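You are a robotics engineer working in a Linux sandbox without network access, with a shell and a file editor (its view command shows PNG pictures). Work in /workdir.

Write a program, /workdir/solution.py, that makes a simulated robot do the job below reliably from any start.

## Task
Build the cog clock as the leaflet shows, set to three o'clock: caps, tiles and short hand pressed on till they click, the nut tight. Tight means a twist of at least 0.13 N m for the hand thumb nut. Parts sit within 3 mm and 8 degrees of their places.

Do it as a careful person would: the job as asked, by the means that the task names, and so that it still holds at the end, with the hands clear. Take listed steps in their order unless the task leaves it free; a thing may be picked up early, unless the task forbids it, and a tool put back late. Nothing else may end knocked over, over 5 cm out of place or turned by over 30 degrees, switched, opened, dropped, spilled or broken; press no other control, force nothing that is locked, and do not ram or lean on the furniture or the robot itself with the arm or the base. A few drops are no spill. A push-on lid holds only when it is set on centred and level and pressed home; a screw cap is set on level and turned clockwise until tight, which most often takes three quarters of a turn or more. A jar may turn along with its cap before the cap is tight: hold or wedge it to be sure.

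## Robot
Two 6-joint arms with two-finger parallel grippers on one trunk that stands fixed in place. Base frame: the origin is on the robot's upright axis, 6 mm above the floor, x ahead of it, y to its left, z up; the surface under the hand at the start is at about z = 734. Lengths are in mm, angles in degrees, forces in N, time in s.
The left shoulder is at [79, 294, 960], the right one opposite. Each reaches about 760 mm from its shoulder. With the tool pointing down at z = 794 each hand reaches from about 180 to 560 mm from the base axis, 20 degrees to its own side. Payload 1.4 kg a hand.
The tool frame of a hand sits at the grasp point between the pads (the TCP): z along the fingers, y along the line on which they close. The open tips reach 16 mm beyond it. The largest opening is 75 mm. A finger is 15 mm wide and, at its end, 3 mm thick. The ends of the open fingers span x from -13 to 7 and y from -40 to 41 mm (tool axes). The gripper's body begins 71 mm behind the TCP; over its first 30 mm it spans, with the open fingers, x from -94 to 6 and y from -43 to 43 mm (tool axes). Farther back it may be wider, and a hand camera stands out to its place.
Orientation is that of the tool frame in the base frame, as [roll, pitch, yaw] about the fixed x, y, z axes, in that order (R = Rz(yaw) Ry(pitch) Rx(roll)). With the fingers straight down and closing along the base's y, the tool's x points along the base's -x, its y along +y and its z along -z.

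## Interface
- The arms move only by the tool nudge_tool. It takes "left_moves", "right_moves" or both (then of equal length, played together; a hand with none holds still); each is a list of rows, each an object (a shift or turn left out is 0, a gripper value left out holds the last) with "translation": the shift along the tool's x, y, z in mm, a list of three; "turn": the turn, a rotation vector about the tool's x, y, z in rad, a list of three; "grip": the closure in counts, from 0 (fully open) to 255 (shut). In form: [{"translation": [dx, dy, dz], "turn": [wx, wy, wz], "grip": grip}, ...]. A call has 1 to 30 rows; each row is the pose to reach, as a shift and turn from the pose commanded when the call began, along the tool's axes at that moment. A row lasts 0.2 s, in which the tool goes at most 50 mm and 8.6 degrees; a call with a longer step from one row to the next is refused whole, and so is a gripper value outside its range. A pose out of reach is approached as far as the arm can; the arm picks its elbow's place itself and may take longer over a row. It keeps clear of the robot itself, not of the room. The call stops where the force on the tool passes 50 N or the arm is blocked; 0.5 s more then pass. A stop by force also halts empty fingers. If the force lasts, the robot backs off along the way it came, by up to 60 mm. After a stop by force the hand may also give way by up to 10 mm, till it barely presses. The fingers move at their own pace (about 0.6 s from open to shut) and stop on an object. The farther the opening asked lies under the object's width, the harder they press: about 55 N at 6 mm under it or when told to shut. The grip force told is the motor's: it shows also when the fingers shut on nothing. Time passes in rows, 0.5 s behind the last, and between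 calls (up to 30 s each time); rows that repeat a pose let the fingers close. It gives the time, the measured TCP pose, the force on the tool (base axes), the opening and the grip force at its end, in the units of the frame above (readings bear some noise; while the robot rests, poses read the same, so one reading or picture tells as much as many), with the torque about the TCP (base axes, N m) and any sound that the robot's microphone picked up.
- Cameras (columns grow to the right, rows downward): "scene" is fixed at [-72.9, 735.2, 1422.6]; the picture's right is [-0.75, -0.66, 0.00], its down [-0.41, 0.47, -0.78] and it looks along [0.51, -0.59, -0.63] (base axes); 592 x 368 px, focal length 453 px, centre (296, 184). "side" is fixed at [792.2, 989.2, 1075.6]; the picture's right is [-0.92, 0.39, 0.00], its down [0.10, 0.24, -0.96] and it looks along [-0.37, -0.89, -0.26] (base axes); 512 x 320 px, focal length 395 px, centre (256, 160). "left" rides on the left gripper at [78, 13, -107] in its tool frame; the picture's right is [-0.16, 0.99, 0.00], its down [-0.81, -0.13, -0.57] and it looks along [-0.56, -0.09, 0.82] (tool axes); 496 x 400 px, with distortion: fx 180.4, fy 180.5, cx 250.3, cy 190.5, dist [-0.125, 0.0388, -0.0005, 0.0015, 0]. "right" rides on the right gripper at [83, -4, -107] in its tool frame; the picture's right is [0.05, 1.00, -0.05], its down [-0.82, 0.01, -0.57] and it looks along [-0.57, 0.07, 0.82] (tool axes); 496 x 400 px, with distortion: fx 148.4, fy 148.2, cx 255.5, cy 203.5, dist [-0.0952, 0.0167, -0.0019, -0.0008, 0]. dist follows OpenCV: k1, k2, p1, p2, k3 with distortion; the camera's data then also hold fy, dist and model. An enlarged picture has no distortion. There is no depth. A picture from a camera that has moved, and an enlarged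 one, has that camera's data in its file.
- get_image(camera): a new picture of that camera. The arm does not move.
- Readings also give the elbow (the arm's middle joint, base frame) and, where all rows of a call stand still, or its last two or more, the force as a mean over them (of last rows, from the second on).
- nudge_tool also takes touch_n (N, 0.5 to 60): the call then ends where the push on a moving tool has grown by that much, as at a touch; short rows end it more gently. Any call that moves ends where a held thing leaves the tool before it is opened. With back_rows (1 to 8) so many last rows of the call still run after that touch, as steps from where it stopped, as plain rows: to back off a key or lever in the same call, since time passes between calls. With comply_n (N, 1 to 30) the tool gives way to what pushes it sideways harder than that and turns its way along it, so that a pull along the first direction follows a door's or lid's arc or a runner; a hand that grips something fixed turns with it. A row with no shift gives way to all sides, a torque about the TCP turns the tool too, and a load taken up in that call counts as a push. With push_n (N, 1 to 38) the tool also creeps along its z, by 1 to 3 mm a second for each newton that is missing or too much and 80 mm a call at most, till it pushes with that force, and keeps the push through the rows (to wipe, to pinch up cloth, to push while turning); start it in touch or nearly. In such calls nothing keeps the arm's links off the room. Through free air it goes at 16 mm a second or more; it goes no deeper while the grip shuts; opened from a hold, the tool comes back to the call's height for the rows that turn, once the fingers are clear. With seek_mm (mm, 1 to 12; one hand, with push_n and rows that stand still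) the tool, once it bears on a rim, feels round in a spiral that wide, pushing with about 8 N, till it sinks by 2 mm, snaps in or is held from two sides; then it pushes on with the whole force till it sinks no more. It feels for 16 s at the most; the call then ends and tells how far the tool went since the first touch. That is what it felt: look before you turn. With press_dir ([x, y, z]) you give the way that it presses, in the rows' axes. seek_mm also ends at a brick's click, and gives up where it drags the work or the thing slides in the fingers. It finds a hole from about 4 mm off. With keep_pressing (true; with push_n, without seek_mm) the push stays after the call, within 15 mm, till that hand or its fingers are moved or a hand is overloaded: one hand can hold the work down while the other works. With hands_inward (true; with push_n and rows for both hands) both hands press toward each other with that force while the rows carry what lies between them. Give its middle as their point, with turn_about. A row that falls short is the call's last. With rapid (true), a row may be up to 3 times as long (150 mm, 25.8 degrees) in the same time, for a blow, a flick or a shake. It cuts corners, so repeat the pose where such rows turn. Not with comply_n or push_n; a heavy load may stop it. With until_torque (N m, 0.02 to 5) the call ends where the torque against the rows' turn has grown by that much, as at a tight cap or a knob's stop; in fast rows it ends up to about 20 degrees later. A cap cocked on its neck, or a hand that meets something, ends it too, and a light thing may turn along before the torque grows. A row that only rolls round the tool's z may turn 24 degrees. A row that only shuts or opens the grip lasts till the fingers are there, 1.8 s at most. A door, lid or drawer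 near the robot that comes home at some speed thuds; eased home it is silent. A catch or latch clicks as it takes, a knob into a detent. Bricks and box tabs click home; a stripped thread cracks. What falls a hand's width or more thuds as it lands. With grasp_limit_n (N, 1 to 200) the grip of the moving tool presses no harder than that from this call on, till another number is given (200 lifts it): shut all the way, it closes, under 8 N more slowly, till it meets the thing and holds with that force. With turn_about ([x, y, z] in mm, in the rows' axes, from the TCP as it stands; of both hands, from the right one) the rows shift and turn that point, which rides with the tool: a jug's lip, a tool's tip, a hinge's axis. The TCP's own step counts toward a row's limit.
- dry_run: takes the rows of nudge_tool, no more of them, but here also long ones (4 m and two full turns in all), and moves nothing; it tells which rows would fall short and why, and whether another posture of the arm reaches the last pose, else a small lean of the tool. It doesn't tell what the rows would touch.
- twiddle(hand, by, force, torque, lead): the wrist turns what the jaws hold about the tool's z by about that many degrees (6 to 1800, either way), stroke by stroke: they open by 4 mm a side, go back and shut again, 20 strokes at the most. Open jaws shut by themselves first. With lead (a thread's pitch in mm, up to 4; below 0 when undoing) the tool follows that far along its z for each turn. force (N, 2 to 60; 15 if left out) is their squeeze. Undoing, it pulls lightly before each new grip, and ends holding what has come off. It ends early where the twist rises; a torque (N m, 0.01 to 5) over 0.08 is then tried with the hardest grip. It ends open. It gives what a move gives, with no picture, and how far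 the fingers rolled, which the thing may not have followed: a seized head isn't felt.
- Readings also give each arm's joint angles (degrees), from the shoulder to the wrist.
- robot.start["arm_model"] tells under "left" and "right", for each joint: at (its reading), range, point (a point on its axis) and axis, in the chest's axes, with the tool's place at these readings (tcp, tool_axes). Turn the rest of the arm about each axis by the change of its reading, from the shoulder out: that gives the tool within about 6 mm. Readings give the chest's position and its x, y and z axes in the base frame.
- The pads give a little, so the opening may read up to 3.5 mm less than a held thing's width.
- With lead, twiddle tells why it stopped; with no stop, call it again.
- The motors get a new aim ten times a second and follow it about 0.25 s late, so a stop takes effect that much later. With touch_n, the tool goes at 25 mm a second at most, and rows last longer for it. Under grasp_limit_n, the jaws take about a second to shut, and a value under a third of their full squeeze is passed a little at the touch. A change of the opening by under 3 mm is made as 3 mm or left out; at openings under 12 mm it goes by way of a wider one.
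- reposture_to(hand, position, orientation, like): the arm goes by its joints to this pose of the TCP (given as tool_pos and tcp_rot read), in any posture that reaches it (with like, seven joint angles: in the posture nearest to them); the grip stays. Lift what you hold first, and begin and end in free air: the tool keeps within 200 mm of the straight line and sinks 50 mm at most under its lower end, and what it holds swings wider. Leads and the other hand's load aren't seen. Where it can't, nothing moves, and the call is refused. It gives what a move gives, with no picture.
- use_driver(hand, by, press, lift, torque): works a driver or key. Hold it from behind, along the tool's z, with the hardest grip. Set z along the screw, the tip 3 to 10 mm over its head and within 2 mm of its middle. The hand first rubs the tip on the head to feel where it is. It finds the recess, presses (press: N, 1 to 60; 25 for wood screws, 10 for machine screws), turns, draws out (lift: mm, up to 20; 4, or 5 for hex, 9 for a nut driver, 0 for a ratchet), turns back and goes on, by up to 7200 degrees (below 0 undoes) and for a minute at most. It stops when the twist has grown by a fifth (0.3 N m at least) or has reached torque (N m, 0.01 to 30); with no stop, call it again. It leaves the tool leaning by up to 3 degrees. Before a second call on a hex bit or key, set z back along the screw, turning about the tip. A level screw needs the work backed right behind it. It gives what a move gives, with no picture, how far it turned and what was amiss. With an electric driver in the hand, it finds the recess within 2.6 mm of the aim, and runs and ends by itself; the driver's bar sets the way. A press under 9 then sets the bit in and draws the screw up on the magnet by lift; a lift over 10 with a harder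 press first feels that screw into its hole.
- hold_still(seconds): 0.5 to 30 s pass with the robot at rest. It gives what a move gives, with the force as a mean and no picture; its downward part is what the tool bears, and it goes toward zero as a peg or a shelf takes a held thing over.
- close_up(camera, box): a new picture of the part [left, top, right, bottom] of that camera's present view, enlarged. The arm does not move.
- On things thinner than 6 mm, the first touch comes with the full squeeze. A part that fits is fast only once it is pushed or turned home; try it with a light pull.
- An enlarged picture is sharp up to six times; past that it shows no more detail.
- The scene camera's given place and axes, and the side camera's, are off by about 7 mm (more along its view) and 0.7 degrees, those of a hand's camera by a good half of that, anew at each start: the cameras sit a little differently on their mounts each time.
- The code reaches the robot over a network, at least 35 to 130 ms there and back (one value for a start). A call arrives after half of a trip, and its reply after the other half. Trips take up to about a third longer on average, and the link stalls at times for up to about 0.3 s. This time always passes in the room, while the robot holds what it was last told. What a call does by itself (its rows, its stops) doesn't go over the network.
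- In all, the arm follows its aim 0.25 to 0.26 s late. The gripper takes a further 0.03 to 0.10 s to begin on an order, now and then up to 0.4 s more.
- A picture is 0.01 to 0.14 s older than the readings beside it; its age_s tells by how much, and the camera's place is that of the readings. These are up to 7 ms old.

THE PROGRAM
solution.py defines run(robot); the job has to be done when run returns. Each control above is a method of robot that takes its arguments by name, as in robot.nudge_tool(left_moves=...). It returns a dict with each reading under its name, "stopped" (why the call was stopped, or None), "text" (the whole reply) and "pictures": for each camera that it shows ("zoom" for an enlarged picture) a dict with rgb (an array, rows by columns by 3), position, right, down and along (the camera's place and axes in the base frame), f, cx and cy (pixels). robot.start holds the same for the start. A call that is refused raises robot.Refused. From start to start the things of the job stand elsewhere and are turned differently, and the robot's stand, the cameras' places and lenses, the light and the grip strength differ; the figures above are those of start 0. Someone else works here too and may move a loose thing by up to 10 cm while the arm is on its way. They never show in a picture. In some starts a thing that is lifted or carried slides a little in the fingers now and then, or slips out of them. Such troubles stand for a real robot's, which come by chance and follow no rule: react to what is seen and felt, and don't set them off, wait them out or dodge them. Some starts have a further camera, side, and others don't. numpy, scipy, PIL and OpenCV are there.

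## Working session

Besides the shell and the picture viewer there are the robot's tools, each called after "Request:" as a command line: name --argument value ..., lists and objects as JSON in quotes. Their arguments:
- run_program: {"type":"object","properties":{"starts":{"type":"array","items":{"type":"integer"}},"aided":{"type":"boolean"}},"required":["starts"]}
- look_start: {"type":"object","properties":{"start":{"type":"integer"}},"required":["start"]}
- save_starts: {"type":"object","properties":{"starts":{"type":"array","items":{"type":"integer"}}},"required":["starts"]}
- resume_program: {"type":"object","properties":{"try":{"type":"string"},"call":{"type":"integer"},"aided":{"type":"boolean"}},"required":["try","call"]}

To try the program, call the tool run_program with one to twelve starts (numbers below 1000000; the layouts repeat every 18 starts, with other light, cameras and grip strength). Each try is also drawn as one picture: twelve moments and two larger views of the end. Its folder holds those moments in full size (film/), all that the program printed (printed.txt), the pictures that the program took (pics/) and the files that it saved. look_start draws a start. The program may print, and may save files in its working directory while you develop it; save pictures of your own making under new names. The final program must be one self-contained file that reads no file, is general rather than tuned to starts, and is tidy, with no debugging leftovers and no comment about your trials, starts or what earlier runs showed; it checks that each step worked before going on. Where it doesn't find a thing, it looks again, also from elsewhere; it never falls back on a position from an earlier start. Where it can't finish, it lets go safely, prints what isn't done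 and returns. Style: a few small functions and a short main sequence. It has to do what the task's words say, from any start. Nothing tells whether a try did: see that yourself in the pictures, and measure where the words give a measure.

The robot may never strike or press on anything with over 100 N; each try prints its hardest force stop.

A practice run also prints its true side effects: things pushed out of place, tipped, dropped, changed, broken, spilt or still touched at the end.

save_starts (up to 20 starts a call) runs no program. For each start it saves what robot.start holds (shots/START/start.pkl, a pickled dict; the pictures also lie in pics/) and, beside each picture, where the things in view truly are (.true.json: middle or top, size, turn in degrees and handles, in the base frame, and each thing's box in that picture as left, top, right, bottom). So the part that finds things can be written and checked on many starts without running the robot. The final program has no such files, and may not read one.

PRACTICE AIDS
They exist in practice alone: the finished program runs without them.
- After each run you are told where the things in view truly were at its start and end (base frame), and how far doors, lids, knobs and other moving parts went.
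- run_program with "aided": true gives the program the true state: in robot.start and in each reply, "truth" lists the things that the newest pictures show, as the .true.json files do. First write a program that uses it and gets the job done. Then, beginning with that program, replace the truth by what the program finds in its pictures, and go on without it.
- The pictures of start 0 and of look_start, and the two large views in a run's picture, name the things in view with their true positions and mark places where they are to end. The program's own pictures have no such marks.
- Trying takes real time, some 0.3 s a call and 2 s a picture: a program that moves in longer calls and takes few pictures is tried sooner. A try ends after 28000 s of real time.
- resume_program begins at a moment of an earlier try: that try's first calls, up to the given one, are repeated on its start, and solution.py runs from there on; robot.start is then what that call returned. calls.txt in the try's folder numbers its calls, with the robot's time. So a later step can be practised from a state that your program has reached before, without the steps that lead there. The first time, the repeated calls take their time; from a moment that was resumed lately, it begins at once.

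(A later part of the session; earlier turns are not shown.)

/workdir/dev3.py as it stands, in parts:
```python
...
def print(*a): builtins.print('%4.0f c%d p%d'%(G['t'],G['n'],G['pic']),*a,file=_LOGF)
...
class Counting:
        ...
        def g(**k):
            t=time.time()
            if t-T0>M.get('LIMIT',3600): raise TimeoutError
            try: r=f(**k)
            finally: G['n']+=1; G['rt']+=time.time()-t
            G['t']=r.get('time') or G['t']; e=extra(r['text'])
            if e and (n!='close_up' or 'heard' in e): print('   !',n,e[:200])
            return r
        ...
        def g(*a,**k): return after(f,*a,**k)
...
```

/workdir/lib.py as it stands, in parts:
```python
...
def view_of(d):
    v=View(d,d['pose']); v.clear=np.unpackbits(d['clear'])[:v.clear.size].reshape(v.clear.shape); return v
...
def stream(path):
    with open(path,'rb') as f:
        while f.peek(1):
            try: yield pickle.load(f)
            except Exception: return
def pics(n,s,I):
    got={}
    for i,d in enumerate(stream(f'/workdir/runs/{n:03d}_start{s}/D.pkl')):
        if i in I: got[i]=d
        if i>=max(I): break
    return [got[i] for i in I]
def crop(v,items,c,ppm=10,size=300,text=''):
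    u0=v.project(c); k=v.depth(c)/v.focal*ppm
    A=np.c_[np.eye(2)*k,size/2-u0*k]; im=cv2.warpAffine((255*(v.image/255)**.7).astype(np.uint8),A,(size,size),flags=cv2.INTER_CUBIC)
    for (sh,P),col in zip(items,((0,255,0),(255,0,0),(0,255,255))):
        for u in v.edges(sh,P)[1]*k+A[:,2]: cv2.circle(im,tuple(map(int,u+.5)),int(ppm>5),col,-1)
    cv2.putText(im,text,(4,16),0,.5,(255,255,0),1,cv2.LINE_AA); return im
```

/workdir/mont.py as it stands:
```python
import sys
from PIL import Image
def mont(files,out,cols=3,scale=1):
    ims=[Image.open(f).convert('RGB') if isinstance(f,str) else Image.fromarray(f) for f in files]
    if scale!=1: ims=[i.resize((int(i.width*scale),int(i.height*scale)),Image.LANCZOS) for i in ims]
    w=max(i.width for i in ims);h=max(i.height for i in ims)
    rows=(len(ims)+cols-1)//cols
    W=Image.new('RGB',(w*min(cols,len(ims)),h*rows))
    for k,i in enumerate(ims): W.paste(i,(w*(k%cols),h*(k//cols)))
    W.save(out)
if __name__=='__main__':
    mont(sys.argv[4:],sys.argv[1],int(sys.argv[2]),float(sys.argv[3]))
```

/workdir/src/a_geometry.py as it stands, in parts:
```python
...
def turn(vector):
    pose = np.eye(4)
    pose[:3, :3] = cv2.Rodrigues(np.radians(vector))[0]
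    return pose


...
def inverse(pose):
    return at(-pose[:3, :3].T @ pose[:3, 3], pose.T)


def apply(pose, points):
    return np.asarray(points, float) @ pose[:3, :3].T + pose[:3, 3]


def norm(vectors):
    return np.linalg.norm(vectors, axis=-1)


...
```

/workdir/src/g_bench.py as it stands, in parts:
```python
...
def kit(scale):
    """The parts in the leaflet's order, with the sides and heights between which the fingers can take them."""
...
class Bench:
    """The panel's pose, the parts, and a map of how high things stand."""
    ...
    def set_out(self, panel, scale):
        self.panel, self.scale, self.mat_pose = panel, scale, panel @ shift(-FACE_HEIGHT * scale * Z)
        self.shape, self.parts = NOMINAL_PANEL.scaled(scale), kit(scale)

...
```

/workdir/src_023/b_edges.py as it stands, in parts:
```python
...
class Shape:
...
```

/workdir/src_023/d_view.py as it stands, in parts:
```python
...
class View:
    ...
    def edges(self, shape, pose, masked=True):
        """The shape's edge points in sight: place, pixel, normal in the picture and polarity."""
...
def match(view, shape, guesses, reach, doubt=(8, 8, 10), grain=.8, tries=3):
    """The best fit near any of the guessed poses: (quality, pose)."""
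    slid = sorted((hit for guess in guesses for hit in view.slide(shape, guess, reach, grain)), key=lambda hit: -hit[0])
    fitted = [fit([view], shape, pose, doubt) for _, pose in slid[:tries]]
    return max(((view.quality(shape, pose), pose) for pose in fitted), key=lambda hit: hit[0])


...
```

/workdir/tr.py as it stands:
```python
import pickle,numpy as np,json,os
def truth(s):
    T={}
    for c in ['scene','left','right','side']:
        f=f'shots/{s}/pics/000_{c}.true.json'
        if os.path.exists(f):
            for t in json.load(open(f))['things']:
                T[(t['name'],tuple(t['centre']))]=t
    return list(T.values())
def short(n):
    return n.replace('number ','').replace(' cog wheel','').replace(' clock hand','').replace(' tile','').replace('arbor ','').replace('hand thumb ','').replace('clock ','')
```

```bash
cd /workdir && for s in 11 9; do awk '/PART/{f=1} f' runs/031_start$s/log.txt | grep -v "  seat\|  id\|confirm" | cut -c14-130; done
```

```text
 PART teal cog
  plan left lean 10/10 j4 125 direct cost 0.1
   creep [-1.6  2.1 -0.2] 1 [-0.1  0.4 -0.5] F [-0.3 -0.3  0.2]
   held 0.21 0.50 vis 1.0 open 16.4/13.2 16.3/56.9 [ 0.7  0.3  0.4 -1.4 -9.9  3.5]
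   panel 0.16 [ 1.  -4.5 -0.2]
 PART blue cog
  plan left lean 20/20 j4 41 direct cost 1.3
   creep [-0.9 -0.3  2. ] 3 [ 0.3 -0.2 -0.2] F [-0.3 -0.1 -2.9]
   held 0.37 0.41 vis 1.0 open 15.9/14.0 15.8/58.9 [-1.8  0.3 -1.2 -0.   0.2  0.9]
 PART tile IX
  plan right lean 10/10 j4 118 STAGED cost 0.1
   creep [ 0.  -0.1  0.5] 0 [ 0.  -0.1  0.5] F [ 0.  -0.8  1.9]
   held 0.60 vis 1.0 open 25.7/15.4 25.2/57.2 [ 0.4 -0.1  0.4  0.  -0.1 -0.4]
  set down tile IX [428.8 -16.4 745.7]
  plan left lean 10/10 j4 64 direct cost 0.3
   creep [0.1 2.1 1.8] 3 [ 0.1 -0.3  0.1] F [ 2.6 -2.9 -0.4]
   held 0.09 0.58 vis 1.0 open 25.9/11.7 25.4/55.4 [-3.5  0.1 -2.4 -0.6 -0.3 -0.5]
   panel 0.42 [-2.  -4.2  0.1]
    ! nudge_tool heard: snap
   press [15, 21] clicked
 PART short hand
  plan right lean 20/20 j4 57 STAGED cost 4.9
   creep [-1.9 -1.4  1.1] 4 [ 0.9 -0.8  0.9] F [-2.1  0.   0.7]
0   held 0.52 vis 1.0 open 16.1/11.3 15.8/59.3 [-1.8  0.1 -1.6 -0.  -0.3 -0.6]
0  set down short hand [428.6 -18.2 744.1]
0  plan left lean 15/15 j4 71 direct cost 0.3
1   creep [-0.6  1.8  1.5] 3 [ 0.6  0.4 -0.8] F [-3.3  2.4 -0.4]
2   held 0.28 0.30 vis 1.0 open 15.9/14.8 15.7/58.7 [-0.9 -0.2 -0.8  0.1  0.  -1.7]
0    ! nudge_tool heard: snap
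0   press [11] clicked
2   creep [ 3.5 -3.2  2.5] 3 [0.  0.2 1. ] F [-1.6  0.2 -1. ]
2   creep [ 4.9 -3.3  1.4] 4 [ 1.3  0.5 -0.8] F [-8.1  3.9 -1.5]
2   creep [ 4.2 -3.6  1.6] 4 [-0.4  0.9 -1.6] F [-4.5  2.7 -2.2]
2   creep [ 3.6 -3.3  1.5] 4 [ 0.2 -0.2  0.7] F [-3.7  0.7 -0.5]
2   creep [ 4.3 -4.8  1.3] 4 [ 0.4 -1.3  0.7] F [-6.1  3.6 -2.2]
2   creep [ 1.2 -1.8  0.6] 3 [-0.2  1.  -0. ] F [-0.9  0.3 -0.6]
2   creep [ 0.4 -1.4  1. ] 3 [0.1 0.2 0.3] F [-5.7  3.3 -1.5]
2   creep [-1.1 -1.3  0.2] 1 [ 0.4 -0.6 -0.4] F [-5.5  3.  -2.2]
2   creep [ 0.8 -1.5  1. ] 2 [0.4 0.2 0.9] F [ 3.2 -1.1 -0.9]
2   creep [-0.1 -2.1  0.4] 2 [-0.8 -0.2  0.1] F [-2.5  1.8 -1.4]
2 END real 425 s, in calls 366, cpu 60 rss 191 panel moved [-1.5 -4.1 -0.1]
 PART teal cog
  plan left lean 25/10 j4 41 direct cost 1.0
   creep [-0.9  1.   2. ] 4 [-0.8  0.3 -0.2] F [7.8 0.2 5.2]
   held 0.45 vis 1.0 open 16.4/13.3 16.1/54.6 [ 0.7  0.   0.3 -0.1  0.  -0.1]
 PART blue cog
  plan left lean 10/10 j4 104 direct cost 0.1
   creep [-1.   1.6  1.2] 3 [-0.7  0.3  0. ] F [ 5.3 -0.5  0.9]
   held 0.19 0.49 vis 1.0 open 15.6/13.0 15.1/58.0 [ 0.9  0.1  0.1 -1.5 -0.1 -9.2]
4 PART tile IX
4  plan right lean 10/10 j4 133 STAGED cost 0.1
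5   creep [-2.5 -1.9  0.1] 1 [ 0.2 -0.5 -0.5] F [-0.7  0.2  0.2]
6   held 0.60 vis 1.0 open 25.5/14.5 25.0/54.8 [ 1.2 -0.   0.9 -0.3  0.2 -0.3]
6  set down tile IX [324.9 -93.4 757.6]
6  plan left lean 10/10 j4 69 direct cost 0.2
7   creep [0.2 2.2 2.5] 3 [-0.7  0.4 -0.4] F [ 1.  -2.9 -2.5]
8   held 0.57 vis 1.0 open 25.5/13.8 25.0/55.3 [-1.1  0.2 -0.6 -0.2  0.   0.4]
2    ! nudge_tool heard: snap
2   press [11, 20] clicked
4 PART short hand
4  plan right lean 10/10 j4 88 STAGED cost 1.3
5   creep [-2.4 -0.  -0.7] 1 [0.8 0.3 0.1] F [1.5 0.6 0.7]
6   held 0.17 0.16 vis 1.0 open 15.6/9.0 14.8/58.2 [-0.4  1.1 -0.5 -0.1 -0.2  1.5]
6  set down short hand [382.7 -85.2 757.6]
6  plan left lean 10/10 j4 54 direct cost 0.3
7   creep [-1.6  0.2  1. ] 4 [ 0.8  0.6 -0.2] F [ 0.8 -1.7  1.4]
8   held 0.14 0.19 vis 1.0 open 15.6/12.8 14.8/58.3 [-1.5  1.6 -1.2 -0.2 -0.3 -0. ]
9   held 0.11 0.16 vis 1.0 open 15.6/12.8 14.8/57.5 [0. 0. 0. 0. 0. 0.]
9 Trying again: the short hand does not sit right in the fingers.
9  set down short hand [419.7 340.1 757.4]
9  plan left lean 10/10 j4 110 direct cost 0.1
0   no [420. 340. 757.] ( short hand 0.31 short hand 0.28 )
0  search short hand [419.7 340.1 757.4]
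2  plan left lean 10/10 j4 110 direct cost 0.5
3   creep [-0.2 -0.4  1.1] 1 [-0.1 -0.3 -0.5] F [-3.2 -0.7  1.8]
4   held 0.30 0.17 vis 1.0 open 15.9/11.1 15.1/57.6 [ 1.3 -0.4  1.1  0.1  0.2 -3. ]
5   held 0.30 0.22 vis 1.0 open 15.9/11.1 15.1/58.0 [-0.2  0.1 -0.2 -0.1  0.1 -1.6]
4    ! nudge_tool heard: snap
4   press [11, 19, 23] clicked
6   creep [ 2.4 -2.5  0.8] 4 [-1.3  2.1 -3.1] F [ 3.6 -1.6  2.5]
6   creep [ 5.3 -4.   1.6] 3 [ 0.2 -0.2  0.2] F [-8.2  5.  -0.4]
6   creep [ 4.3 -4.   1.3] 3 [0.3 0.7 0.6] F [ 6.2 -3.6  2. ]
6   creep [ 2.1 -2.4  1.2] 4 [ 0.6 -0.7 -0.3] F [-0.1  0.8  1. ]
6   creep [ 2.  -2.4  2. ] 4 [ 0.2  0.4 -0.6] F [1.8 0.4 2. ]
6   creep [ 0.9 -1.5  0.6] 4 [-0.1 -0.4 -0.3] F [-4.6  2.9 -1. ]
6   creep [ 0.5 -1.9  1.1] 2 [ 0.2 -0.7  0.5] F [-3.5  2.  -1.3]
6   creep [ 0.3 -1.1  0.8] 3 [ 0.6 -0.7  0.4] F [-4.9  2.2 -1. ]
6   creep [ 0.8 -1.4  0.7] 4 [-0.3 -0.5 -1. ] F [-2.   2.3 -0.6]
6   creep [ 1.6 -1.3  1. ] 2 [-0.5  0.   0.2] F [-0.7  0.  -1.5]
6 END real 539 s, in calls 463, cpu 78 rss 191 panel moved [-0.2 -0.1 -0.1]
```

```bash
cd /workdir; awk '/PART short/{f=1} f' runs/031_start9/log.txt | grep "held\| no \| id " | cut -c1-60; cat > sh3.py <<'E'
from lib import *
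import sys
run,s=int(sys.argv[1]),sys.argv[2]; I=[int(a) for a in sys.argv[3:]]; A=[];B=[]
for i,d in zip(I,pics(run,s,I)):
    b=Bench(); b.set_out(d['panel'],d['scale']); v=view_of(d)
    if d['part']:
        part=[p for p in b.parts if p.name==d['part']][0]; H=d['tool']@d['hold']; it=[(part.shape,H)]; c=apply(H,part.middle)
    else: it=[]; c=d['centre']
    A.append(crop(v,[],c,4,300,str(i))); B.append(crop(v,it,c,4,300))
mont(A+B,'v/a.png',len(I),1)
E
python sh3.py 31 9 $(awk '/PART short/{f=1} f' runs/031_start9/log.txt | grep "held\| no " | head -5 | awk '{print substr($3,2)}')
```

```text
 284 c203 p115   id short hand [439. -96.] z-2.6 tilt 0 ( sh
 291 c208 p116   held 0.17 0.16 vis 1.0 open 15.6/9.0 14.8/5
 310 c215 p117   id short hand [383. -87.] z-0.0 tilt 0 ( sh
 318 c223 p118   held 0.14 0.19 vis 1.0 open 15.6/12.8 14.8/
 323 c225 p119   held 0.11 0.16 vis 1.0 open 15.6/12.8 14.8/
 334 c231 p120   no [420. 340. 757.] ( short hand 0.31 short
 339 c234 p122   id short hand [421. 336.] z-3.4 tilt 0 ( sh
 343 c236 p123   id short hand [421. 338.] z-1.1 tilt 0 ( sh
 349 c241 p124   held 0.30 0.17 vis 1.0 open 15.9/11.1 15.1/
 354 c243 p125   held 0.30 0.22 vis 1.0 open 15.9/11.1 15.1/
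```

View /workdir/v/a.png

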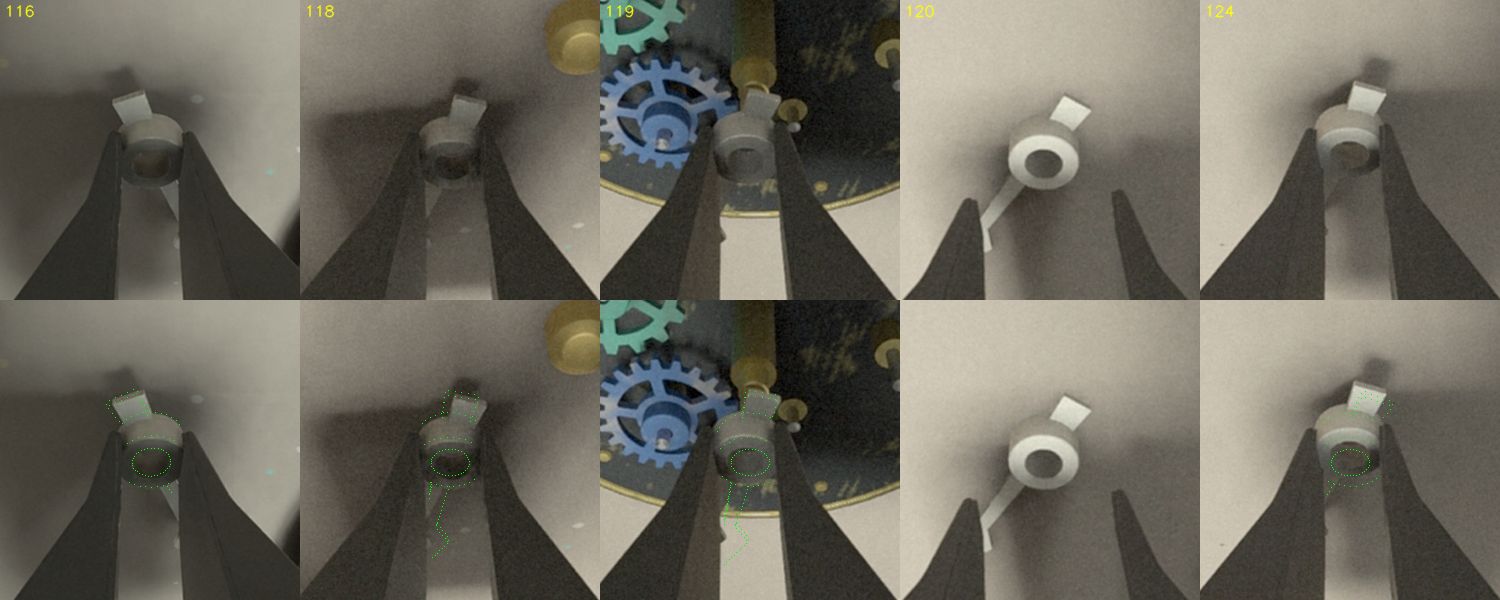

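```bash
cd /workdir && cat > an25.py <<'E'
from lib import *
from multiprocessing import Pool
def hd(h): g=inverse(h); return (np.degrees(np.arctan2(g[1,1],g[0,1]))-90+180)%360-180
def one(f):
    out=[];last=None
    for d in stream(f):
        if d['tag']=='sight_held' and d['part']:
            if last is None: out.append([d['part'],hd(d['hold']),0,0,d['opening']/d['scale'],d])
            out[-1][2]=hd(d['hold']); out[-1][3]+=1; last=1
        elif not d['part']: last=None
    res=[]
    for name,h0,h1,n,o,d in out:
        if 'hand' not in name: 
            if n>2: res.append((name,h0,h1,0,o))
            continue
        part=[p for p in kit(d['scale']) if p.name==name][0]; v=view_of(d); H=d['tool']@d['hold']
        sh=Shape([part.shape.edges[norm(part.shape.edges[:,:2])<20]],part.shape.posts)
        q,P=max((match(v,sh,[H@turn(by*Z)],4,(1,4,1),grain=.35,tries=1) for by in range(-24,25,4)),key=lambda h:h[0])
        res.append((name,h0,hd(inverse(d['tool'])@P),q,o))
    return res
if __name__=='__main__':
    R=sum(Pool(4).map(one,glob.glob('runs/02[39]_start*/D.pkl')+glob.glob('runs/031_start*/D.pkl')),[])
    for k in ('short','long'):
        print(k,' '.join('%.0f>%.0f(%.1f)'%(a,b,o) for n,a,b,q,o in sorted(R,key=lambda r:r[1]) if n.startswith(k)))
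        print(' q',np.percentile([q for n,a,b,q,o in R if n.startswith(k)],[0,5,25,50]))
    for k in ('cog','cap','nut','hand'): print(k,np.percentile([o for n,a,b,q,o in R if k in n],[0,2,50,98,100]))
E
python an25.py
```

```text
short -180>-180(17.0) -180>-180(16.9) -165>-165(16.3) -165>-166(16.4) -164>-164(16.3) -90>-89(16.9) -89>-89(16.9) -45>-46(17.1) -30>-22(15.4) 1>0(17.1) 15>14(16.4) 16>22(15.4) 30>29(16.4) 30>24(15.7) 30>28(16.2) 60>45(16.9) 75>77(15.8) 75>64(16.1) 76>68(15.7) 90>95(16.6) 105>103(16.0) 105>109(15.4) 105>113(15.8) 105>114(16.2) 105>109(15.7) 120>124(16.4) 121>129(16.5) 134>134(16.9) 135>136(16.9) 150>151(16.3) 165>166(16.6) 165>166(16.7)
 q [0.21 0.22 0.34 0.41]
long -180>176(16.5) -165>-165(16.0) -104>-106(16.7) -75>-73(16.7) -30>-31(17.1) -30>-29(17.1) -30>-29(17.1) -30>-31(17.1) -29>-30(17.1) -15>-14(16.0) -15>-12(16.6) -15>-15(16.1) -0>0(16.5) 0>2(16.4) 0>6(17.7) 15>17(16.5) 30>31(16.3) 30>25(16.2) 30>29(16.9) 31>30(16.9) 45>39(16.2) 45>40(16.5) 45>46(16.6) 60>62(16.9) 60>61(17.0) 90>92(16.0) 90>89(17.0) 90>91(17.0) 90>88(16.9) 106>108(16.5) 106>87(16.9) 135>137(16.1) 150>136(17.0) 151>153(17.0)
 q [0.28 0.31 0.35 0.39]
cog [15.44 15.53 16.38 17.07 17.08]
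cap [14.4  14.43 14.76 15.04 15.17]
nut [15.12 15.14 15.59 16.14 16.2 ]
hand [15.43 15.44 16.49 17.08 17.73]
```

```bash
cd /workdir && wc -l src/*.py && cat src/k_plan.py && cat src/h_arm.py
```

```text
   72 src/a_geometry.py
   91 src/b_edges.py
   88 src/c_kit.py
  212 src/d_view.py
   72 src/e_linkage.py
   47 src/f_hand.py
  122 src/g_bench.py
  192 src/h_arm.py
   92 src/i_calibrate.py
  133 src/j_find.py
  135 src/k_plan.py
  384 src/l_handle.py
 1640 total

# ---------------------------------------------------------------- choosing grips

def tumbled(part):
    return part.pose is not None and tilt(part.pose) > 55


def grips(part, any_way=False):
    """Poses of the tool in the part's frame, by heading and form, with the fingertips just above its foot."""
    def grip(heading, lean, x):
        if any_way:
            return shift(part.middle) @ tool_attitude(heading, lean) @ shift(-x, 0, 1 - FINGERTIP)
        rise = part.collar + max(np.subtract((5, -8), x) * np.sin(np.radians(lean)))
        rise += 1.5 * (part.kind == "hand" and closes_poorly(part, tool_attitude(heading)))
        return shift(rise * Z) @ tool_attitude(heading, lean) @ shift(-x, 0, -FINGERTIP)

    if any_way:
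        forms = [(lean, -1) for lean in range(-180, 180, 5)]
    else:
        forms = [(lean, min(lean / 8 - 1, 4)) for lean in range(-40, 61, 5)] + [(lean, -6) for lean in (-15, -5, 5)]
    return np.array([[grip(heading, *form) for form in forms]
                     for heading in range(0, 360, 90 if part.kind == "tile" else 15)])


def closes_poorly(part, grip):
    """Whether the jaws close along a hand's blade, or along the panel's rim, where they let it tip under a tile."""
    return abs(grip[..., :3, 1] @ part.poor_closing) > .6


def width(part, grip):
    return part.sides[abs(grip[..., :2, 1]).argmax(-1)]


def strain(arm, tools):
    """How awkward each pose of the tool is for the arm; infinite where it cannot be had."""
    angles, margin = arm.linkage.solve(tools.reshape(-1, 4, 4))
    lean = angle(-tools[..., 2, :3].reshape(-1, 3), np.array([.14, 0, 1]))
    cost = (lean / 20) ** 2 + (np.maximum(55 - angles[:, 2], 0) / 16) ** 2 + (angles[:, 5] / 120) ** 2
    return np.where((margin > 2) & (lean < 50), cost + 4 / np.maximum(margin, 1), np.inf).reshape(tools.shape[:-2])


def trouble(arm, part, pose, holds):
    """The strain of each grip with the part at this pose, and the lack of room for it."""
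    tools, widths, bench = pose @ holds, width(part, holds), arm.bench
    cost = strain(arm, tools) + 1.3 * closes_poorly(part, holds)
    for margin, most in ((-3, 6), (1.5, np.inf), (6, 1)):
        relief = bench.relief(margin, part)
        for size in np.unique(widths):
            some = (widths == size) & (cost < np.inf)
            lack = np.maximum(-bench.headroom(relief, hand_points(size + PLAY, arm.mount), tools[some]), 0)
            cost[some] += np.minimum((lack / 3) ** 2, most)
    return cost


def seating_trouble(arm, part, holds):
    cost = 2 * trouble(arm, part, arm.bench.panel @ part.seat, holds)
    return cost.min(0) if part.round else cost


def resting_lean(holds):
    """The tool's lean for setting the part down, upright or else on its side, and how unwelcome that is."""
    lean = np.degrees(np.arctan2(-holds[..., 2, 0], -holds[..., 2, 2]))
    on_side = abs(lean - 7) > 78
    lean = lean - 90 * np.sign(lean) * on_side
    return np.clip(lean, -33, 47), ((lean - np.clip(lean, -33, 47)) / 12) ** 2 + 14 * on_side


def choose_grip(arms, part, detour):
    """The best arm and grip for the part, and whether it can go to its seat without being set down on the way."""
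    holds, plans = grips(part, tumbled(part)), []
    seatings = [np.array(99.) if tumbled(part) else seating_trouble(arm, part, holds) for arm in arms]
    by_stages = min(seating.min() for seating in seatings) + detour + resting_lean(holds)[1]
    points = apply(part.pose, part.points)
    resting = shift(np.clip((arms[0].bench.ground(points) - points[:, 2]).max(), 0, 6) * Z) @ part.pose
    off_centre = np.maximum(((holds[..., :3, 3] - part.middle) * holds[..., :3, 0]).sum(-1) - 1, 0)
    for arm, seating in zip(arms, seatings):
        direct = (seating < by_stages) & (not tumbled(part))
        costs = trouble(arm, part, resting, holds) + np.where(direct, seating, by_stages) + (off_centre / 5) ** 2
        for missed in part.missed:
            costs += 8 * np.exp(4 * (((resting @ holds) * missed)[..., :3, :3].sum((-1, -2)) - 3))
        plans.append((costs.min(), arm, holds.reshape(-1, 4, 4)[costs.argmin()], direct.flat[costs.argmin()]))
    cost, *plan = min(plans, key=lambda plan: plan[0])
    if cost == np.inf:
        part.lose(part.pose)
        raise Setback(f"the {part.name} is out of reach")
    return plan


def choose_seat(arm):
    """The held part's pose on the panel; a round one is turned as suits the arm."""
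    part, spins = arm.part, SPINS[::3] if arm.part.round else SPINS[:1]
    costs = trouble(arm, part, arm.bench.panel @ part.seat, spins @ inverse(arm.hold))
    return part.seat @ spins[costs.argmin()], costs.min()


def choose_rest(arms, arm):
    """A pose of the tool that sets the held part on the mat where it is easily taken again for its seat."""
    part, bench, holds = arm.part, arm.bench, grips(arm.part)
    carried = apply(arm.hold, part.points[::2])
    points = np.vstack([hand_points(arm.opening + PLAY, arm.mount), carried])
    attitude = tool_attitude(0, resting_lean(inverse(arm.hold))[0])
    above = shift(*-apply(attitude @ arm.hold, part.middle)[:2], -apply(attitude, points)[:, 2].min()) @ attitude
    spots = apply(bench.mat_pose, [(x, y, 0) for x in range(-320, 321, 20) for y in range(-140, 141, 20)])
    spots = spots[(bench.inset(spots) > 30) & (norm(spots - bench.panel[:3, 3]) > PANEL_RADIUS + 40)]
    places = (np.array([shift(spot) for spot in spots])[:, None] @ SPINS[::10]).reshape(-1, 4, 4)
    onward = []
    for taker in arms:
        seating = np.broadcast_to(seating_trouble(taker, part, holds), holds.shape[:2]).ravel()
        best = seating.argsort(kind="stable")[:24:3] if part.round else seating.argsort()[:6]
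        tools = (places @ level(above @ arm.hold))[:, None] @ holds.reshape(-1, 4, 4)[best]
        onward.append((strain(taker, tools) + seating[best]).min(1))
    costs = strain(arm, places @ above) + np.min(onward, 0)
    best = costs.argsort()[:800]
    tools, costs = places[best] @ above, costs[best]
    for margin, weight in ((6, 10), (20, 1)):
        costs += weight * np.clip(-bench.headroom(bench.relief(margin, part), points, tools) - .5, 0, 2)
    return tools[costs.argmin()]



def choose_prop(arm, tool):
    """A pose in which the other hand bears on the panel over a foot, well clear of this one; None if there is none."""
    other, bench = arm.partner, arm.bench
    points, busy = hand_points(0, other.mount), KDTree(apply(tool, hand_points(arm.opening + PLAY, arm.mount)))
    feet = apply(bench.panel, [on_dial(hour + 1.5, 104 * bench.scale)[:3, 3] for hour in range(0, 12, 3)])
    on_its_side = sorted(feet, key=lambda foot: -foot[1] * other.linkage.points[0, 1])[:2]
    foot = max(on_its_side, key=lambda foot: norm(foot - tool[:3, 3]))
    poses = np.array([shift(foot) @ tool_attitude(other.linkage.heading(foot) + swerve, lean) @ turn(roll * Z)
                      @ shift(-FINGERTIP * Z)
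                      for swerve in range(-40, 41, 20) for lean in range(10, 60, 6) for roll in range(-90, 91, 30)])
    lack = -bench.headroom(bench.relief(3), points, poses)
    poses[:, 2, 3] += lack
    gaps = np.array([busy.query(apply(pose, points[::20]))[0].min() for pose in poses])
    costs = strain(other, poses) + (160 / (gaps + 1)) ** 2 + (lack / 4) ** 2
    return poses[costs.argmin()] if costs.min() < 25 and norm(foot - tool[:3, 3]) > 120 else None
# ---------------------------------------------------------------- moving and looking

class Setback(Exception):
    """A step did not work out; it may be tried again."""


def between(a, b, share):
    return at(a[:3, 3] + share * (b[:3, 3] - a[:3, 3]), turn(share * turn_of(b @ inverse(a))) @ a)


def paced(poses, stride, sweep=7.5):
    """Even steps of at most stride mm and sweep degrees along a line of poses, without its first."""
    costs = [max(norm(b[:3, 3] - a[:3, 3]) / stride, norm(turn_of(b @ inverse(a))) / sweep, 1e-6)
             for a, b in zip(poses, poses[1:])]
    total = np.r_[0, np.cumsum(costs)]
    marks = np.interp(np.linspace(0, total[-1], int(total[-1]) + 2)[1:-1], total, range(len(poses)))
    return [between(poses[int(mark)], poses[int(mark) + 1], mark % 1) for mark in marks] + [poses[-1]]


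class Arm:
    """One arm. Its poses are true ones: the motors' readings with the joints' offsets added."""

    LAG = np.array([.2, .5, .45, .7, .7, .8])  # degrees by which friction holds each joint back
    GIVE = np.degrees(1 / np.array([300, 330, 400, 28, 28, 28]))  # degrees for each N m

    def __init__(self, robot, side, bench):
        self.robot, self.side, self.bench = robot, side, bench
        self.linkage = Linkage(robot.start["arm_model"][side], robot.start["chest position"])
        self.lens, self.offsets = robot.start["pictures"][side], np.zeros(6)
        self.partner, self.parked = None, False
        self.note(robot.start)
        self.order, self.order_known, self.jaws = self.reading, False, WIDEST
        self.bracket = self.mount = inverse(self.reading) @ camera_pose(self.lens)
        self.part, self.hold = None, None

    def note(self, reply):
        attitude = Rotation.from_euler("xyz", reply[f"{self.side}_tcp_rot"], degrees=True).as_matrix()
        self.reading, self.opening = at(reply[f"{self.side}_tool_pos"], attitude), reply[f"{self.side}_opening"]
        self.force, self.reply = np.array(reply[f"{self.side}_contact_force"]), reply
        self.listen(reply)

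    def twist(self, point):
        """The torque on the hand (N m) about the upright through a point."""
        return self.reply[f"{self.side}_wrist_torque"][2] + np.cross(self.pose[:3, 3] - point, self.force)[2] / 1000

    def listen(self, reply):
        self.bench.clicked |= bool(re.search("heard:.*(snap|click)", reply.get("text") or ""))

    def offset(self, pose, sign=1):
        return self.linkage.forward(self.linkage.angles(pose) + sign * self.offsets)

    @property
    def pose(self):
        return self.offset(self.reading)

    @property
    def aim(self):
        return self.offset(self.order)

    def play(self, poses, jaws=None, **options):
        """Goes through the poses, one to a row where the steps allow it."""
        self.jaws = self.jaws if jaws is None else jaws
        marks = [self.order] + [self.offset(self.within_reach(pose), -1) for pose in poses]
        orders = [order for pair in zip(marks, marks[1:]) for order in paced(pair, 48, 8.3)]
        for first in range(0, len(orders), 30):
            steps = inverse(self.order) @ orders[first:first + 30]
            rows = [{"translation": step[:3, 3].tolist(), "turn": np.radians(turn_of(step)).tolist(),
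                     "grip": round(255 * (1 - self.jaws / WIDEST))} for step in steps]
            self.note(self.robot.nudge_tool(**{f"{self.side}_moves": rows}, **options))
            self.order = orders[first + len(rows) - 1]
            if self.reply["stopped"] or "out of reach" in self.reply["text"]:
                self.order, self.order_known = self.reading, False
                break

    def grip(self, jaws, **options):
        self.play([self.aim] * 2, jaws, **options)

    def glide(self, pose, stride=10):
        self.play(paced([self.aim, pose], stride))

    def creep(self, pose):
        """Makes up for what the fingertips fall short of the pose by the least turn of the joints, unless held back."""
        for _ in range(4):
            angles, aims = self.linkage.solve(np.array([self.pose, self.aim]))[0]
            error = apply(pose - self.pose, FINGERTIP * Z)
            if norm(error) < 1.1 or norm(self.force) > 18:
                break
            levers = np.radians(self.linkage.levers(angles, apply(self.pose, FINGERTIP * Z)))
            change = np.clip(error, -3, 3) @ np.linalg.pinv(levers)
            slack = np.maximum(.4 * self.LAG - (aims - angles) * np.sign(change), 0)
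            self.play([self.linkage.forward(aims + change + np.clip(4 * change, -slack, slack))])

    def shaken(self, pose):
        """A dying shake about the pose, which frees the joints of their friction."""
        angles = self.linkage.angles(pose)
        sizes = np.linspace(1.8, .5, 8) * (-1) ** np.arange(8)
        return [self.linkage.forward(angles + size * self.LAG) for size in sizes] + [pose]

    def stirred(self, start, end):
        """A way between two poses on which the wrist makes the fingertips circle by a few millimetres."""
        return [self.linkage.forward(self.linkage.angles(self.within_reach(between(start, end, row / 10)))
                                     + 1.7 * self.LAG * [0, 0, 0, np.cos(1.4 * row), np.sin(1.4 * row), 0])
                for row in range(11)] + [end]

    def loaded(self, pose, force):
        """The pose to order so that the fingertips, held back at this pose, push with the force (a vector)."""
        angles = self.linkage.angles(pose)
        torques = self.linkage.levers(angles, apply(pose, FINGERTIP * Z)) @ force / 1000
        return self.linkage.forward(angles + self.GIVE * torques)

    def within_reach(self, pose):
        """The pose, leant outward about the fingertips as far as it takes to reach it."""
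        axis, tip = turn(self.linkage.heading(pose[:3, 3]) * Z)[:3, 1], apply(pose, FINGERTIP * Z)
        for lean in range(60):
            leant = shift(tip) @ turn(-lean * axis) @ shift(-tip) @ pose
            if self.linkage.solve(leant[None])[1][0] > 0:
                return leant
        raise Setback(f"the {self.side} arm cannot reach there")

    def anchor(self):
        """Orders the present pose outright, since rows count from the last order and a stop leaves it unknown."""
        attitude = Rotation.from_matrix(self.order[:3, :3]).as_euler("xyz", degrees=True)
        with contextlib.suppress(self.robot.Refused):
            self.note(self.robot.reposture_to(hand=self.side, position=self.order[:3, 3].tolist(),
                                              orientation=attitude.tolist(),
                                              like=list(self.reply[f"{self.side}_joint angles"])))
            self.order_known = True

    def park(self):
        if not self.parked:
            self.cross(at(self.linkage.points[0] * [1, 1.2, 0] + [250, 0, 980], tool_attitude(0)))
            self.parked = True

    def travel(self, goal, **options):
        self.partner.park()
        self.parked = False
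        self.cross(goal, **options)

    def cross(self, goal, jaws=None, settle=False):
        """Goes up, across and down to the goal, no higher than it takes to clear everything."""
        start, bench = self.aim, self.bench
        line = np.array([self.linkage.forward(angles) for angles in
                         np.linspace(self.linkage.angles(start), self.linkage.angles(goal), 50)])
        points = hand_points(max(self.opening, jaws or 0), self.mount)
        if self.part:
            points = np.vstack([points, apply(self.hold, self.part.points)])
        room = bench.headroom(bench.relief(14, self.part), points, line)
        heights = line[:, 2, 3] + np.maximum(16 - room, 0)
        line[:, 2, 3] = np.minimum(np.maximum.accumulate(heights), np.maximum.accumulate(heights[::-1])[::-1])
        up, across, down = ([self.within_reach(pose) for pose in leg] for leg in
                            (paced([start, line[0]], 5), line, paced([line[-1], goal], 5)))
        rows = paced([start] + up, 20) + up[-1:]
        if not self.order_known:
            self.play(rows)
            self.anchor()
            rows = []
        rows += paced(across, 30) + across[-1:] + paced(across[-1:] + down, 15)
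        self.play(rows + (self.shaken(rows[-1]) if settle else rows[-1:]), jaws)
        if self.reply["stopped"] or "other arm" in self.reply["text"]:
            raise Setback(self.reply["stopped"] or "the arms are in each other's way")

    def look(self, centre, radius):
        """An enlarged picture of what lies within the radius of a point."""
        lens, middle = self.lens, apply(inverse(self.pose @ self.mount), centre)
        rim = middle + radius * np.array([X, -X, .8 * Y, -.8 * Y])
        rays = np.c_[np.clip(rim[:, :2] / max(middle[2], 1), -1.8, 1.8), np.ones(4)]
        matrix = np.array([[lens["f"], 0, lens["cx"]], [0, lens["fy"], lens["cy"]], [0, 0, 1]])
        pixels = cv2.projectPoints(rays, np.zeros(3), np.zeros(3), matrix, np.array(lens["dist"]))[0][:, 0]
        low, high = np.clip([pixels.min(0), pixels.max(0)], 0, lens["rgb"].shape[1::-1]).round()
        if min(high - low) < 12:
            raise Setback("the place is out of the camera's sight")
        reply = self.robot.close_up(camera=self.side, box=np.r_[low, high].tolist())
        self.listen(reply)
        picture = reply["pictures"]["zoom"]
        tool = self.offset(camera_pose(picture) @ inverse(self.bracket))
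        view = View(picture, tool @ self.mount)
        for corners in gripper_blocks(self.opening):
            view.cover(apply(tool, corners + .7 * np.sign(corners - corners.mean(0))))
        return view

    def viewpoints(self, centre, distance):
        """Poses from which the camera sees the point past the fingertips, the most upright first."""
        heading = self.linkage.heading(centre)
        choices = sorted(itertools.product(range(-10, 61, 5), (0, -20, 20), (0, -40, 40, -80, 80)),
                         key=lambda c: abs(c[0]) + abs(c[1]) + abs(c[2]) / 4)
        sight = self.mount[:3, 3] + distance * unit(np.array([-.17, 0, 1]))
        poses = np.array([shift(centre) @ tool_attitude(heading, lean) @ turn(sway * X) @ turn(roll * Z) @ shift(-sight)
                          for lean, sway, roll in choices])
        poses = poses[self.linkage.solve(poses)[1] > 8]
        return poses[self.bench.headroom(self.bench.relief(14), hand_points(WIDEST, self.mount), poses) > 25]
```

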